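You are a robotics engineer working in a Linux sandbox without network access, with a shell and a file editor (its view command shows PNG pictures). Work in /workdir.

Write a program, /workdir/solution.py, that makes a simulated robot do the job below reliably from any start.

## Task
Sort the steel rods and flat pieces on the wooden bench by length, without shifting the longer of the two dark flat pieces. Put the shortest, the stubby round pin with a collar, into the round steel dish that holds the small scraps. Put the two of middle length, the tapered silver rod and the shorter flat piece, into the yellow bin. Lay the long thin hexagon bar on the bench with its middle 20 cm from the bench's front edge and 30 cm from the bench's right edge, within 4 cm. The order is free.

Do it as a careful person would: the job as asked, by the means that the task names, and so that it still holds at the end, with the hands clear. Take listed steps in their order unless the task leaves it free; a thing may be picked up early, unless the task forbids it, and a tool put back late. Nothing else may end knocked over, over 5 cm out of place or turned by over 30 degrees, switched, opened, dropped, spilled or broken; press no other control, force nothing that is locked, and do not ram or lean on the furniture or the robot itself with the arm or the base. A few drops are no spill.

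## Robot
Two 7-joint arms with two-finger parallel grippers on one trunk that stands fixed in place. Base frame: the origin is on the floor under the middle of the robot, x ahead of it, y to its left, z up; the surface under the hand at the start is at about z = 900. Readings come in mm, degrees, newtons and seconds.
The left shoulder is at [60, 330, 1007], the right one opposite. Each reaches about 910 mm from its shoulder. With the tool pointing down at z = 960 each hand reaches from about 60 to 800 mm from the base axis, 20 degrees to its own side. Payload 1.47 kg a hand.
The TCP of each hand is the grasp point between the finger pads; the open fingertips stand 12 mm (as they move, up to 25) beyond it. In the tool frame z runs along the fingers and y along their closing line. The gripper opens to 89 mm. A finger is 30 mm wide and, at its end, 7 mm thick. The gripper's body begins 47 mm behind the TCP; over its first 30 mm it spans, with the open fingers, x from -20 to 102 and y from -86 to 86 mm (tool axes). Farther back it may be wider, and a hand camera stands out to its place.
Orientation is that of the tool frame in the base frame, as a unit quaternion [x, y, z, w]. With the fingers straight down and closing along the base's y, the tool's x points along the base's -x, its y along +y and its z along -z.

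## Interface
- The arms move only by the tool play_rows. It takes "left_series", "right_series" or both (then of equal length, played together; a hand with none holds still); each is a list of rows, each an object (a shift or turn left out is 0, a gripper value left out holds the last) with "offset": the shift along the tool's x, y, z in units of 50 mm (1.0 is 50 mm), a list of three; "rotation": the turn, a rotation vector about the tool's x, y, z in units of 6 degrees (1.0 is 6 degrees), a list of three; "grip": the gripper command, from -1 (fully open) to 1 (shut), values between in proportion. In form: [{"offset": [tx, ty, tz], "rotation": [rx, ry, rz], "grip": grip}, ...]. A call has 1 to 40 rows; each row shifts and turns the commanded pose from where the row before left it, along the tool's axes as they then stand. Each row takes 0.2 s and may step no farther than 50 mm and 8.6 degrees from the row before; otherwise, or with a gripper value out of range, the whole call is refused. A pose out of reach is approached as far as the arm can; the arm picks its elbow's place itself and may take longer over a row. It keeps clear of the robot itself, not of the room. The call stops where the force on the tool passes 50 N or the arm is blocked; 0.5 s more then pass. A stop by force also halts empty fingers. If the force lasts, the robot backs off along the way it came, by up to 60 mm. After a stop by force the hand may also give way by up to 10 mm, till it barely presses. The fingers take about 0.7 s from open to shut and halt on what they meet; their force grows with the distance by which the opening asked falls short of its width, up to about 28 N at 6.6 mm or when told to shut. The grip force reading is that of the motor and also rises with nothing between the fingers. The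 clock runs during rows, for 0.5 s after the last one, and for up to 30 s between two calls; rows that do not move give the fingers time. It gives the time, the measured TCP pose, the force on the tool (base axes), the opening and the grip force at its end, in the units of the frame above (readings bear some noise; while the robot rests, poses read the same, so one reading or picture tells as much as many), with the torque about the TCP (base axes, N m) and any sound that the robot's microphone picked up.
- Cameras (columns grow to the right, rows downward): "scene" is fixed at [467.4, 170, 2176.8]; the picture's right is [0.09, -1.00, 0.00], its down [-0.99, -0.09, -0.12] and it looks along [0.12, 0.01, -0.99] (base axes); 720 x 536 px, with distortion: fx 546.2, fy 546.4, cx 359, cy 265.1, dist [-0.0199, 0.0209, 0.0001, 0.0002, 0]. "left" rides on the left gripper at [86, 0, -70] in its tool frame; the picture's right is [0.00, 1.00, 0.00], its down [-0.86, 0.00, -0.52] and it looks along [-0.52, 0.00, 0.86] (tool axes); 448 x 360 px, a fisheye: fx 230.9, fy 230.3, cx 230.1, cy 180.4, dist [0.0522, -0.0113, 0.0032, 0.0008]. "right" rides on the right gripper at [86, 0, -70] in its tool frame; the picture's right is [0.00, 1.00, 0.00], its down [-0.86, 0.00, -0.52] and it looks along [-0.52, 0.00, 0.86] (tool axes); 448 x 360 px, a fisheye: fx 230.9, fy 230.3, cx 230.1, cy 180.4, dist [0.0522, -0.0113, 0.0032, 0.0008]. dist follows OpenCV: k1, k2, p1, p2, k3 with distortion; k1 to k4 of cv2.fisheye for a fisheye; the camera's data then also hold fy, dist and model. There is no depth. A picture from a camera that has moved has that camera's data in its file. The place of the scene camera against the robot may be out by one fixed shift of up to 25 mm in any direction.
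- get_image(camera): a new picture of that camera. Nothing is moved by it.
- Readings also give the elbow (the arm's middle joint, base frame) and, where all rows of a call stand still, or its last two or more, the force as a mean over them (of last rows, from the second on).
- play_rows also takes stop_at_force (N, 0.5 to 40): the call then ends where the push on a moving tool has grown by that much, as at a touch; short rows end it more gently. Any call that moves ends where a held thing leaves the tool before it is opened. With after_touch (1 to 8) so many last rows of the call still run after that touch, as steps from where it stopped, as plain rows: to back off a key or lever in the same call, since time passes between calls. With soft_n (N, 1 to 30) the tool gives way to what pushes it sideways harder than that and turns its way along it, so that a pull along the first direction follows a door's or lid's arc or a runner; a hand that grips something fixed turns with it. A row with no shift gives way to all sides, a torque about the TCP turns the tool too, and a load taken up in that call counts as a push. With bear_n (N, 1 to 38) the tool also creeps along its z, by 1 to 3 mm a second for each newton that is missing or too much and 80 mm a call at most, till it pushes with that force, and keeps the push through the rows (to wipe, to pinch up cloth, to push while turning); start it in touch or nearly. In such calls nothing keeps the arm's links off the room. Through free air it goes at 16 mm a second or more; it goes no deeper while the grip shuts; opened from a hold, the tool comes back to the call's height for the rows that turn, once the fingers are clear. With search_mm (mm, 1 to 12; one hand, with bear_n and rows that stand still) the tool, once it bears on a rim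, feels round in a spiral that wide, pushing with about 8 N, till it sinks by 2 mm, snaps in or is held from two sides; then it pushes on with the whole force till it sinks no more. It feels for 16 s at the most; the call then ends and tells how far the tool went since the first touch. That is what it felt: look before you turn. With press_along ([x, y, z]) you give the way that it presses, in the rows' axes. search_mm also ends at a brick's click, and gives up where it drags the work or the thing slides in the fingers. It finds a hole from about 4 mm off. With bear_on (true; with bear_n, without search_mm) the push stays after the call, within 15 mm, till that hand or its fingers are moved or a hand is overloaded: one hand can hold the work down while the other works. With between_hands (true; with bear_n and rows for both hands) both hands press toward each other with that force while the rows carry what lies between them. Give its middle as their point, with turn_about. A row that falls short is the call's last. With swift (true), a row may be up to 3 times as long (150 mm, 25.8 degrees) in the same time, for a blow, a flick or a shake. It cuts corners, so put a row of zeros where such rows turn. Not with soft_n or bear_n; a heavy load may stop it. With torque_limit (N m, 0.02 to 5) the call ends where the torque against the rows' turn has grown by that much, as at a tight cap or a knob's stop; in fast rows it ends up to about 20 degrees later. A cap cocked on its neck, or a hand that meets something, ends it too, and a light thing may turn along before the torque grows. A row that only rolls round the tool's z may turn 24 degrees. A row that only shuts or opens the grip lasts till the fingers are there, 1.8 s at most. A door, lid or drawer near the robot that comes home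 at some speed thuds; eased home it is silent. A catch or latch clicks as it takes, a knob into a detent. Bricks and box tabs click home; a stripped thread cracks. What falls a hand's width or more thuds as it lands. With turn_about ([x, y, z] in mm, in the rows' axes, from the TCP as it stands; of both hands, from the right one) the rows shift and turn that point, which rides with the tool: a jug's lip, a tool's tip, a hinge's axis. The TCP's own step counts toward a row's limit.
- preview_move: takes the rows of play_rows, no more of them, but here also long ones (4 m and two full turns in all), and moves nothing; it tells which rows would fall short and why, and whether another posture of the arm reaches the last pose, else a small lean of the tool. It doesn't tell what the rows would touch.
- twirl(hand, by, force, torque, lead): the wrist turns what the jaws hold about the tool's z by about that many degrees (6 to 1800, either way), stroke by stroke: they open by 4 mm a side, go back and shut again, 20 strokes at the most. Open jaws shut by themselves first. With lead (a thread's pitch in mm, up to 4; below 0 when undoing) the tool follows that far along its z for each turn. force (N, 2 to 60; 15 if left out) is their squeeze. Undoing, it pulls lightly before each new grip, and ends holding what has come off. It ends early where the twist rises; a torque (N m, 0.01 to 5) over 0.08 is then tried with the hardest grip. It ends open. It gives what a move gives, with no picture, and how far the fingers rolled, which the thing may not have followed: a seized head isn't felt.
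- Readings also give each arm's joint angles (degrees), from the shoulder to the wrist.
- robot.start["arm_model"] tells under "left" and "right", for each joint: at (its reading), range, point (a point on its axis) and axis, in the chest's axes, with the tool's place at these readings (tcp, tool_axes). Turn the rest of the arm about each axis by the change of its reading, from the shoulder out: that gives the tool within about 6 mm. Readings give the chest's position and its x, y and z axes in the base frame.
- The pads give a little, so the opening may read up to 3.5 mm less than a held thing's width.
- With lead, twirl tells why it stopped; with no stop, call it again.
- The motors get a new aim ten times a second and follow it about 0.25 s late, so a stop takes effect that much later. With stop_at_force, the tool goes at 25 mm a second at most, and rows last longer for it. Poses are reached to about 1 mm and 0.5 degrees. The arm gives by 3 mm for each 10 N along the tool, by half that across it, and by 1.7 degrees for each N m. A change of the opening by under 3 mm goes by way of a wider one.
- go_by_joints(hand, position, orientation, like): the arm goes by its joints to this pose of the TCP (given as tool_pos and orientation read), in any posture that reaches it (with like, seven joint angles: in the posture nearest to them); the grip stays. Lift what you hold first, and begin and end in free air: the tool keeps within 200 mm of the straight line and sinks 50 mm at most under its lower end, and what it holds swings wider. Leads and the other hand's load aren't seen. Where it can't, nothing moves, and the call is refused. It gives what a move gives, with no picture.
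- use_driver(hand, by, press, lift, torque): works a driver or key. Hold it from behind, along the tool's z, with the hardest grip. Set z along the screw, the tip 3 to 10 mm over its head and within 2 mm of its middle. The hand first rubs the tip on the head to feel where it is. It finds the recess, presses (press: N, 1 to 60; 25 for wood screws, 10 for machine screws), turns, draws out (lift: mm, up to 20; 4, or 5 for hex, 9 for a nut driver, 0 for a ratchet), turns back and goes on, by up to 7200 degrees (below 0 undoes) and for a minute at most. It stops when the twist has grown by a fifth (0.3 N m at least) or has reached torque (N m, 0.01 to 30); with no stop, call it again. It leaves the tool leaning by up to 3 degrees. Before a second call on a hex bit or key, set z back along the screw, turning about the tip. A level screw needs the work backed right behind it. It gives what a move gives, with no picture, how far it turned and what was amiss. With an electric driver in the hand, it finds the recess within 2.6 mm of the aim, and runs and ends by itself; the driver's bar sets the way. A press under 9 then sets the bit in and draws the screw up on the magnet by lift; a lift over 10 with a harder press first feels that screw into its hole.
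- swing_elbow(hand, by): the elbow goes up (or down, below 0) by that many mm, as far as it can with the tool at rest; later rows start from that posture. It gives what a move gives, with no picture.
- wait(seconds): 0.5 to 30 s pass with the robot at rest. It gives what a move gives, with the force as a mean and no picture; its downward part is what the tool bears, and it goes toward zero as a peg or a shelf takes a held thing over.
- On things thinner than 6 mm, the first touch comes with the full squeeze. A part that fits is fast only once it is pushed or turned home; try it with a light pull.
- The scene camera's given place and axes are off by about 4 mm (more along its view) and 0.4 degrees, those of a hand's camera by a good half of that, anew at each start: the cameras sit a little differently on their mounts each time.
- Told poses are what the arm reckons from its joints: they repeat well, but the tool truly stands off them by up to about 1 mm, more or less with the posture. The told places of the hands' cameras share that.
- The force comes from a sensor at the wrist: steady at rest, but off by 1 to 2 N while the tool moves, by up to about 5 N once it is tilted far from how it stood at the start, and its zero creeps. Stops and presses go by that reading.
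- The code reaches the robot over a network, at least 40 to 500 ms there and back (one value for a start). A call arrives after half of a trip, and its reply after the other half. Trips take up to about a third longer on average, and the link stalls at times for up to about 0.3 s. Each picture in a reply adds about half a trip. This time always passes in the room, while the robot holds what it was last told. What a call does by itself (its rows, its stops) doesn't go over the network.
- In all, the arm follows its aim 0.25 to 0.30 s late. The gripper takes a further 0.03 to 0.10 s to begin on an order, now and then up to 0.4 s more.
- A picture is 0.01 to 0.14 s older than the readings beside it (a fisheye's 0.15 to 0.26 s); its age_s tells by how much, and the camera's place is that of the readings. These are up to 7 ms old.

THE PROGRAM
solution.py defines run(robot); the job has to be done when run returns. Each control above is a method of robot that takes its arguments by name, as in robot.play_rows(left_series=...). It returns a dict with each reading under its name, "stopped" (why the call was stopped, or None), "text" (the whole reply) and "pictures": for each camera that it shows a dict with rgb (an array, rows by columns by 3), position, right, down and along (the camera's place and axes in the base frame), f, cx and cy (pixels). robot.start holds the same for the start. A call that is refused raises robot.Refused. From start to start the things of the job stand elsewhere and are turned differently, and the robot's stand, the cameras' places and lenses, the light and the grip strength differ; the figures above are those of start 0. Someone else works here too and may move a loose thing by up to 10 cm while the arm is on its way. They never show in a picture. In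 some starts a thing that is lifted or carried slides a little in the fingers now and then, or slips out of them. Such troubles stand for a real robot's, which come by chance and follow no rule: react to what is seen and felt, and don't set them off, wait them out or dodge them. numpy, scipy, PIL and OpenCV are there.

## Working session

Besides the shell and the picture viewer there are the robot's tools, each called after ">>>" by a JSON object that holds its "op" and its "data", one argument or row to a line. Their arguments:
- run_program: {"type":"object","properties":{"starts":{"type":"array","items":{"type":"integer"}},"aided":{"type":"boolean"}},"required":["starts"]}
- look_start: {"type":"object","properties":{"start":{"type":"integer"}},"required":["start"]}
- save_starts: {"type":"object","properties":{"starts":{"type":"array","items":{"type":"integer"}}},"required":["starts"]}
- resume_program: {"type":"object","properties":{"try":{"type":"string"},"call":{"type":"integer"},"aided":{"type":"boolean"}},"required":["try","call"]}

Start 0 reads:
t: 0.0
left_tool_pos: [221.5, 231.8, 1327.4]
left_orientation: [0.0, 1.0, 0.0, 0.0]
left_ft_force: [0.0, 0.0, 0.0]
left_torque: [0.0, 0.0, 0.0]
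left_width: 88.7
left_grip_force: 0.1
left_joint angles: [56.8, -29.4, -10.0, 76.8, -6.6, 132.0, -136.3]
left_elbow: [14.1, 417.9, 1288.0]
right_tool_pos: [326.8, -330.4, 1230.2]
right_orientation: [0.0, 1.0, 0.0, 0.001]
right_ft_force: [0.0, 0.0, 0.0]
right_torque: [0.0, 0.0, 0.0]
right_width: 88.7
right_grip_force: 0.1
right_joint angles: [-58.4, -39.5, 27.8, 99.2, 19.3, 115.6, 152.3]
right_elbow: [1.8, -188.9, 1262.9]
chest position: [-0.0, 0.2, 1007.0]
chest axes: [[1.0, 0.0, 0.0], [0.0, 1.0, 0.0], [0.0, 0.0, 1.0]]
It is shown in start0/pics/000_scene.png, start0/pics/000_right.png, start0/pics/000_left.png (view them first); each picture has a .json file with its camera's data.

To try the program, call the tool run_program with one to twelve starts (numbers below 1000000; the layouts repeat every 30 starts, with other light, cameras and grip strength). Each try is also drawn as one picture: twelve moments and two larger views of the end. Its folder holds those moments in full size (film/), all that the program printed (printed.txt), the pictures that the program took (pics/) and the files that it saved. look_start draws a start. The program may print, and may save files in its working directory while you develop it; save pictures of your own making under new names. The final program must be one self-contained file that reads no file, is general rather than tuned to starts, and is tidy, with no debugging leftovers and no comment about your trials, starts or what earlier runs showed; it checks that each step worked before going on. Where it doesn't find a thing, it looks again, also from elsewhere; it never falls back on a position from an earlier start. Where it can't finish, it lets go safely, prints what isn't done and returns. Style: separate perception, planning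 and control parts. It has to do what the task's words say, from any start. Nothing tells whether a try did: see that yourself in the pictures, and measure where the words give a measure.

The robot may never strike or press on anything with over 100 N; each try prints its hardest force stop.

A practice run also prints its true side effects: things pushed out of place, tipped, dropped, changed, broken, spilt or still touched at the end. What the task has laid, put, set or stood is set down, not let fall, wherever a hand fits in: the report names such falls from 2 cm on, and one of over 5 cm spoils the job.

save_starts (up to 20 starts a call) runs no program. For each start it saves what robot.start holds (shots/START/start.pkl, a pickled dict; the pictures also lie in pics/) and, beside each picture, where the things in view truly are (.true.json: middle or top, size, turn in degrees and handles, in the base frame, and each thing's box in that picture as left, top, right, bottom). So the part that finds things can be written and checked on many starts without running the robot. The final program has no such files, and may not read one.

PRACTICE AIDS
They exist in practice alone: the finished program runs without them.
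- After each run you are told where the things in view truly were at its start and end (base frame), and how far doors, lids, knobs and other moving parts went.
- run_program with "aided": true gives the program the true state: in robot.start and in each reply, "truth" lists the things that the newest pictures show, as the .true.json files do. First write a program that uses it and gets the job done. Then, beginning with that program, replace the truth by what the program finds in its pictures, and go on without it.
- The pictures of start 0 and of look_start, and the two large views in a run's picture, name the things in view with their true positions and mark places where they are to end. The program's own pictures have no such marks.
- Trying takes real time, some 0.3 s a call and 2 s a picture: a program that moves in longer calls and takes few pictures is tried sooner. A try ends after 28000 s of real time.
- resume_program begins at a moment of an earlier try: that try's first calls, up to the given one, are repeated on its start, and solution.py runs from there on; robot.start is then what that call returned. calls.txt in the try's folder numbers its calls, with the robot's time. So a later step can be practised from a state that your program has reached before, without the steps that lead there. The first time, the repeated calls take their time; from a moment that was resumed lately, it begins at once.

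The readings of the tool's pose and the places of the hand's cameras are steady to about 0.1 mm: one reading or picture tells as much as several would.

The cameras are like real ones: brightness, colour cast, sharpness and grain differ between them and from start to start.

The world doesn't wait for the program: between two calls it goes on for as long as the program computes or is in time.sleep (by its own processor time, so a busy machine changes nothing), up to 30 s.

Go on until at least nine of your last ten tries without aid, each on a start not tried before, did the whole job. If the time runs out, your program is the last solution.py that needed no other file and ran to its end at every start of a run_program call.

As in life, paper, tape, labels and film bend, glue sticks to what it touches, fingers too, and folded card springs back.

```bash
cd /workdir; ls -laR . | head -50; cat start0/pics/*.json; nproc; python3 --version; pip list 2>/dev/null | head -50
```

```text
.:
total 16
drwxr-xr-x  4 agent agent 4096 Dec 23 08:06 .
drwxr-xr-x 22 root  root  4096 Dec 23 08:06 ..
drwxr-xr-x  2 agent agent 4096 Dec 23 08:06 pics
drwxr-xr-x  3 agent agent 4096 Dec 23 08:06 start0

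./pics:
total 8
drwxr-xr-x 2 agent agent 4096 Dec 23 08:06 .
drwxr-xr-x 4 agent agent 4096 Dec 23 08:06 ..

./start0:
total 12
drwxr-xr-x 3 agent agent 4096 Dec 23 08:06 .
drwxr-xr-x 4 agent agent 4096 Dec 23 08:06 ..
drwxr-xr-x 2 agent agent 4096 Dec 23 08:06 pics

./start0/pics:
total 980
drwxr-xr-x 2 agent agent   4096 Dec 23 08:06 .
drwxr-xr-x 3 agent agent   4096 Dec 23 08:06 ..
-rw-r--r-- 1 agent agent    269 Jan  1  1970 000_left.json
-rw-r--r-- 1 agent agent 244767 Jan  1  1970 000_left.png
-rw-r--r-- 1 agent agent    270 Jan  1  1970 000_right.json
-rw-r--r-- 1 agent agent 179888 Jan  1  1970 000_right.png
-rw-r--r-- 1 agent agent    273 Jan  1  1970 000_scene.json
-rw-r--r-- 1 agent agent 556684 Jan  1  1970 000_scene.png
{"position": [135.9, 230.1, 1397.0], "right": [-0.0018, 1.0, -0.0002], "down": [0.8559, 0.0016, 0.5172], "along": [0.5172, 0.0008, -0.8559], "f": 230.9, "cx": 230.1, "cy": 180.4, "fy": 230.3, "dist": [0.0522, -0.0113, 0.0032, 0.0008], "model": "fisheye", "age_s": 0.19}{"position": [241.2, -330.3, 1300.5], "right": [-0.0017, 1.0, -0.0002], "down": [0.8553, 0.0015, 0.5181], "along": [0.5181, 0.0007, -0.8553], "f": 230.9, "cx": 230.1, "cy": 180.4, "fy": 230.3, "dist": [0.0522, -0.0113, 0.0032, 0.0008], "model": "fisheye", "age_s": 0.19}{"position": [467.4, 170.0, 2176.8], "right": [0.0932, -0.9956, 0.0], "down": [-0.9886, -0.0926, -0.119], "along": [0.1185, 0.0111, -0.9929], "f": 546.2, "cx": 359.0, "cy": 265.1, "fy": 546.4, "dist": [-0.0199, 0.0209, 0.0001, 0.0002, 0], "model": "radial", "age_s": 0.056}2
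Python 3.13.15
```

View /workdir/start0/pics/000_scene.png

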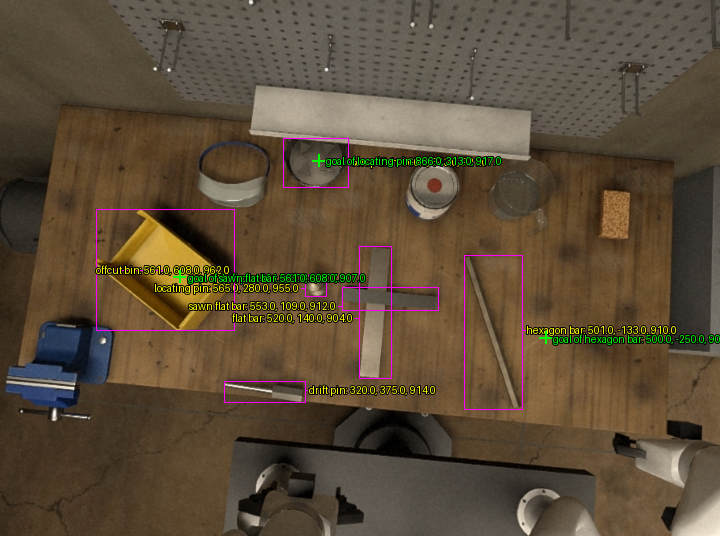

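View /workdir/start0/pics/000_right.png

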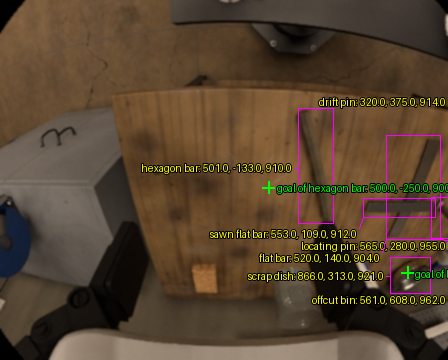

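View /workdir/start0/pics/000_left.png

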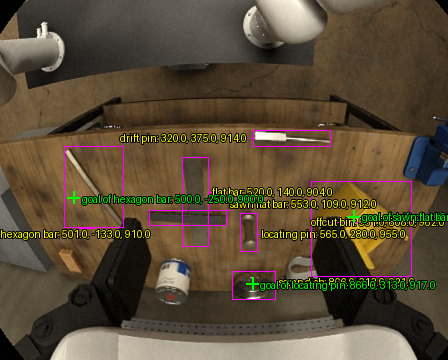

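>>> {"op": "save_starts", "data": {
  "starts": [0,1,2,3,4,5,6,7,8,9,10,11,12,13,14,15,16,17,18,19]
}}

```text
shots/0: start.pkl, pics/000_scene.true.json, pics/000_right.true.json, pics/000_left.true.json
shots/1: start.pkl, pics/000_scene.true.json, pics/000_right.true.json, pics/000_left.true.json
shots/2: start.pkl, pics/000_scene.true.json, pics/000_right.true.json, pics/000_left.true.json
shots/3: start.pkl, pics/000_scene.true.json, pics/000_right.true.json, pics/000_left.true.json
shots/4: start.pkl, pics/000_scene.true.json, pics/000_right.true.json, pics/000_left.true.json
shots/5: start.pkl, pics/000_scene.true.json, pics/000_right.true.json, pics/000_left.true.json
shots/6: start.pkl, pics/000_scene.true.json, pics/000_right.true.json, pics/000_left.true.json
shots/7: start.pkl, pics/000_scene.true.json, pics/000_right.true.json, pics/000_left.true.json
shots/8: start.pkl, pics/000_scene.true.json, pics/000_right.true.json, pics/000_left.true.json
shots/9: start.pkl, pics/000_scene.true.json, pics/000_right.true.json, pics/000_left.true.json
shots/10: start.pkl, pics/000_scene.true.json, pics/000_right.true.json, pics/000_left.true.json
shots/11: start.pkl, pics/000_scene.true.json, pics/000_right.true.json, pics/000_left.true.json
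shots/12: start.pkl, pics/000_scene.true.json, pics/000_right.true.json, pics/000_left.true.json
shots/13: start.pkl, pics/000_scene.true.json, pics/000_right.true.json, pics/000_left.true.json
shots/14: start.pkl, pics/000_scene.true.json, pics/000_right.true.json, pics/000_left.true.json
shots/15: start.pkl, pics/000_scene.true.json, pics/000_right.true.json, pics/000_left.true.json
shots/16: start.pkl, pics/000_scene.true.json, pics/000_right.true.json, pics/000_left.true.json
shots/17: start.pkl, pics/000_scene.true.json, pics/000_right.true.json, pics/000_left.true.json
shots/18: start.pkl, pics/000_scene.true.json, pics/000_right.true.json, pics/000_left.true.json
shots/19: start.pkl, pics/000_scene.true.json, pics/000_right.true.json, pics/000_left.true.json
```

```bash
cd /workdir; ls -R shots | head -30; ls pics | head -20; python3 -c "
import numpy, scipy, cv2, PIL
print(numpy.__version__, scipy.__version__, cv2.__version__, PIL.__version__)"; python3 -c "import matplotlib; print(matplotlib.__version__)"; python3 -c "import torch"; python3 -c "import sklearn"; python3 -c "import skimage"; free -g; which gcc g++
```

```text
shots:
0
1
10
11
12
13
14
15
16
17
18
19
2
3
4
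5
6
7
8
9

shots/0:
pics
start.pkl

shots/0/pics:
000_left.json
000_left.png
000_left.true.json
2.3.5 1.16.1 4.12.0 12.3.0
               total        used        free      shared  buff/cache   available
Mem:               3           0           3           0           0           3
Swap:              0           0           0Traceback (most recent call last):
  File "<string>", line 1, in <module>
    import matplotlib; print(matplotlib.__version__)
    ^^^^^^^^^^^^^^^^^
ModuleNotFoundError: No module named 'matplotlib'
Traceback (most recent call last):
  File "<string>", line 1, in <module>
    import torch
ModuleNotFoundError: No module named 'torch'
Traceback (most recent call last):
  File "<string>", line 1, in <module>
    import sklearn
ModuleNotFoundError: No module named 'sklearn'
Traceback (most recent call last):
  File "<string>", line 1, in <module>
    import skimage
ModuleNotFoundError: No module named 'skimage'
which: no gcc in (/usr/local/sbin:/usr/local/bin:/usr/sbin:/usr/bin:/sbin:/bin)
which: no g++ in (/usr/local/sbin:/usr/local/bin:/usr/sbin:/usr/bin:/sbin:/bin)
```

```bash
cd /workdir; cat shots/0/pics/000_scene.true.json; echo; cat shots/0/pics/000_left.true.json; echo; python3 -c "
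import pickle
d=pickle.load(open('shots/0/start.pkl','rb'))
for k,v in d.items():
    if k=='pictures':
        for c,p in v.items():
            print(c,{kk:(vv if kk!='rgb' else vv.shape) for kk,vv in p.items()})
    else: print(k,repr(v))
"
```

```text
{"time_s": 0.0, "things": [{"name": "locating pin", "centre": [565.0, 280.0, 955.0], "size": [44.0, 44.0, 110.0], "yaw": 102.0, "tilt": 0, "foot_top_z": [900.0, 1010.0], "box": [305, 275, 326, 296]}, {"name": "scrap dish", "centre": [866.0, 313.0, 921.0], "size": [150.0, 146.0, 42.0], "yaw": -173.0, "tilt": 0, "foot_top_z": [900.0, 942.0], "box": [283, 138, 348, 187]}, {"name": "drift pin", "centre": [320.0, 375.0, 914.0], "size": [180.0, 32.0, 28.0], "yaw": 87.0, "tilt": 0, "foot_top_z": [900.0, 928.0], "box": [224, 381, 305, 402]}, {"name": "offcut bin", "centre": [561.0, 608.0, 962.0], "size": [150.0, 235.0, 125.0], "yaw": 148.0, "tilt": 0, "foot_top_z": [900.0, 1025.0], "handles": [[623.0, 705.0, 965.0]], "box": [96, 209, 234, 330]}, {"name": "sawn flat bar", "centre": [553.0, 109.0, 912.0], "size": [220.0, 30.0, 10.0], "yaw": -90.0, "tilt": 4, "foot_top_z": [900.0, 925.0], "box": [342, 287, 438, 310]}, {"name": "hexagon bar", "centre": [501.0, -133.0, 910.0], "size": [360.0, 22.0, 19.0], "yaw": -158.0, "tilt": 0, "foot_top_z": [900.0, 919.0], "box": [464, 255, 522, 409]}, {"name": "fitting bench top", "top": [625.0, 80.0, 900.0], "size": [1248.0, 638.0], "yaw": -90.0}, {"name": "flat bar", "centre": [520.0, 140.0, 904.0], "size": [300.0, 45.0, 8.0], "yaw": -180.0, "tilt": 0, "foot_top_z": [900.0, 908.0], "box": [359, 246, 391, 378]}]}
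{"time_s": 0.0, "things": [{"name": "locating pin", "centre": [565.0, 280.0, 955.0], "size": [44.0, 44.0, 110.0], "yaw": 102.0, "tilt": 0, "foot_top_z": [900.0, 1010.0], "box": [240, 213, 257, 251]}, {"name": "scrap dish", "centre": [866.0, 313.0, 921.0], "size": [150.0, 146.0, 42.0], "yaw": -173.0, "tilt": 0, "foot_top_z": [900.0, 942.0], "box": [232, 271, 275, 299]}, {"name": "drift pin", "centre": [320.0, 375.0, 914.0], "size": [180.0, 32.0, 28.0], "yaw": 87.0, "tilt": 0, "foot_top_z": [900.0, 928.0], "box": [253, 130, 330, 146]}, {"name": "offcut bin", "centre": [561.0, 608.0, 962.0], "size": [150.0, 235.0, 125.0], "yaw": 148.0, "tilt": 0, "foot_top_z": [900.0, 1025.0], "handles": [[623.0, 705.0, 965.0]], "box": [311, 181, 411, 276]}, {"name": "sawn flat bar", "centre": [553.0, 109.0, 912.0], "size": [220.0, 30.0, 10.0], "yaw": -90.0, "tilt": 4, "foot_top_z": [900.0, 925.0], "box": [149, 210, 226, 225]}, {"name": "hexagon bar", "centre": [501.0, -133.0, 910.0], "size": [360.0, 22.0, 19.0], "yaw": -158.0, "tilt": 0, "foot_top_z": [900.0, 919.0], "box": [64, 146, 123, 227]}, {"name": "fitting bench top", "top": [625.0, 80.0, 900.0], "size": [1248.0, 638.0], "yaw": -90.0}, {"name": "flat bar", "centre": [520.0, 140.0, 904.0], "size": [300.0, 45.0, 8.0], "yaw": -180.0, "tilt": 0, "foot_top_z": [900.0, 908.0], "box": [182, 157, 208, 246]}]}
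stopped None
text 't: 0.0\nleft_tool_pos: [221.5, 231.8, 1327.4]\nleft_orientation: [0.0, 1.0, 0.0, 0.0]\nleft_ft_force: [0.0, 0.0, 0.0]\nleft_torque: [0.0, 0.0, 0.0]\nleft_width: 88.7\nleft_grip_force: 0.1\nleft_joint angles: [56.8, -29.4, -10.0, 76.8, -6.6, 132.0, -136.3]\nleft_elbow: [14.1, 417.9, 1288.0]\nright_tool_pos: [326.8, -330.4, 1230.2]\nright_orientation: [0.0, 1.0, 0.0, 0.001]\nright_ft_force: [0.0, 0.0, 0.0]\nright_torque: [0.0, 0.0, 0.0]\nright_width: 88.7\nright_grip_force: 0.1\nright_joint angles: [-58.4, -39.5, 27.8, 99.2, 19.3, 115.6, 152.3]\nright_elbow: [1.8, -188.9, 1262.9]\nchest position: [-0.0, 0.2, 1007.0]\nchest axes: [[1.0, 0.0, 0.0], [0.0, 1.0, 0.0], [0.0, 0.0, 1.0]]'
t 0.0
left_tool_pos [221.5, 231.8, 1327.4]
left_orientation [0.0, 1.0, 0.0, 0.0]
left_ft_force [0.0, 0.0, 0.0]
left_torque [0.0, 0.0, 0.0]
left_width 88.7
left_grip_force 0.1
left_joint angles [56.8, -29.4, -10.0, 76.8, -6.6, 132.0, -136.3]
left_elbow [14.1, 417.9, 1288.0]
right_tool_pos [326.8, -330.4, 1230.2]
right_orientation [0.0, 1.0, 0.0, 0.001]
right_ft_force [0.0, 0.0, 0.0]
right_torque [0.0, 0.0, 0.0]
right_width 88.7
right_grip_force 0.1
right_joint angles [-58.4, -39.5, 27.8, 99.2, 19.3, 115.6, 152.3]
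right_elbow [1.8, -188.9, 1262.9]
chest position [-0.0, 0.2, 1007.0]
chest axes [[1.0, 0.0, 0.0], [0.0, 1.0, 0.0], [0.0, 0.0, 1.0]]
scene {'position': array([ 467.4,  170. , 2176.8]), 'right': array([ 0.0932, -0.9956,  0.    ]), 'down': array([-0.9886, -0.0926, -0.119 ]), 'along': array([ 0.1185,  0.0111, -0.9929]), 'f': 546.2, 'cx': 359.0, 'cy': 265.1, 'fy': 546.4, 'dist': array([-0.0199,  0.0209,  0.0001,  0.0002,  0.    ]), 'model': 'radial', 'age_s': 0.056, 'rgb': (536, 720, 3)}
right {'position': array([ 241.2, -330.3, 1300.5]), 'right': array([-1.7e-03,  1.0e+00, -2.0e-04]), 'down': array([0.8553, 0.0015, 0.5181]), 'along': array([ 5.181e-01,  7.000e-04, -8.553e-01]), 'f': 230.9, 'cx': 230.1, 'cy': 180.4, 'fy': 230.3, 'dist': array([ 0.0522, -0.0113,  0.0032,  0.0008]), 'model': 'fisheye', 'age_s': 0.19, 'rgb': (360, 448, 3)}
left {'position': array([ 135.9,  230.1, 1397. ]), 'right': array([-1.8e-03,  1.0e+00, -2.0e-04]), 'down': array([0.8559, 0.0016, 0.5172]), 'along': array([ 5.172e-01,  8.000e-04, -8.559e-01]), 'f': 230.9, 'cx': 230.1, 'cy': 180.4, 'fy': 230.3, 'dist': array([ 0.0522, -0.0113,  0.0032,  0.0008]), 'model': 'fisheye', 'age_s': 0.19, 'rgb': (360, 448, 3)}
arm_model {'left': {'at': [56.82, -29.41, -10.01, 76.79, -6.62, 132.02, -136.32], 'range': [[-175.0, 175.0], [-116.0, 118.0], [-175.0, 175.0], [-3.0, 181.0], [-175.0, 175.0], [-95.0, 178.0], [-175.0, 175.0]], 'point': [[60.0, 330.0, 0.0], [60.0, 330.0, 0.0], [-18.8, 450.4, 255.2], [13.5, 417.7, 280.6], [166.4, 284.3, 567.2], [166.4, 284.3, 567.2], [221.5, 231.8, 470.3]], 'axis': [[0.0, 0.0, -1.0], [0.8369, 0.5473, 0.0], [0.2688, -0.411, -0.8711], [0.7413, 0.6657, -0.0853], [-0.5373, 0.5124, -0.6699], [0.69, 0.7238, 0.0002], [-0.0006, 0.0003, 1.0]], 'slides': [False, False, False, False, False, False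, False], 'tcp': [221.5, 231.7, 320.5], 'tool_axes': [[-1.0, -0.0008, -0.0006], [-0.0008, 1.0, -0.0003], [0.0006, -0.0003, -1.0]]}, 'right': {'at': [-58.4, -39.53, 27.82, 99.19, 19.26, 115.55, 152.3], 'range': [[-175.0, 175.0], [-116.0, 118.0], [-175.0, 175.0], [-3.0, 181.0], [-175.0, 175.0], [-95.0, 178.0], [-175.0, 175.0]], 'point': [[60.0, -330.0, 0.0], [60.0, -330.0, 0.0], [-37.7, -171.2, 226.0], [1.9, -188.8, 255.5], [259.2, -294.9, 469.7], [259.2, -294.9, 469.7], [326.7, -330.3, 372.8]], 'axis': [[0.0, 0.0, 1.0], [0.8518, 0.5239, 0.0], [-0.3335, 0.5421, 0.7713], [0.5647, 0.77, -0.297], [0.7985, -0.4187, 0.4325], [0.4643, 0.8857, 0.0003], [0.0013, -0.0003, -1.0]], 'slides': [False, False, False, False, False, False, False], 'tcp': [326.9, -330.3, 223.0], 'tool_axes': [[-1.0, -0.0005, -0.0013], [-0.0005, 1.0, -0.0003], [0.0013, -0.0003, -1.0]]}}
```

```bash
cd /workdir; mkdir -p dev v; cat > dev/mont.py <<'E'
import cv2, numpy as np, sys
def mont(ims, cols):
    h=max(i.shape[0] for i in ims); w=max(i.shape[1] for i in ims)
    rows=(len(ims)+cols-1)//cols
    M=np.zeros((rows*h,cols*w,3),np.uint8)
    for k,i in enumerate(ims):
        r,c=divmod(k,cols); M[r*h:r*h+i.shape[0],c*w:c*w+i.shape[1]]=i
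    return M
E
python3 -c "
import sys; sys.path.insert(0,'dev')
from mont import *
for b in range(0,20,4):
    ims=[]
    for s in range(b,b+4):
        i=cv2.imread(f'shots/{s}/pics/000_scene.png'); cv2.putText(i,str(s),(5,25),0,0.9,(0,255,0),2); ims.append(i)
    cv2.imwrite(f'v/m{b}.png',mont(ims,2))
"
```

```text
(no output)
```

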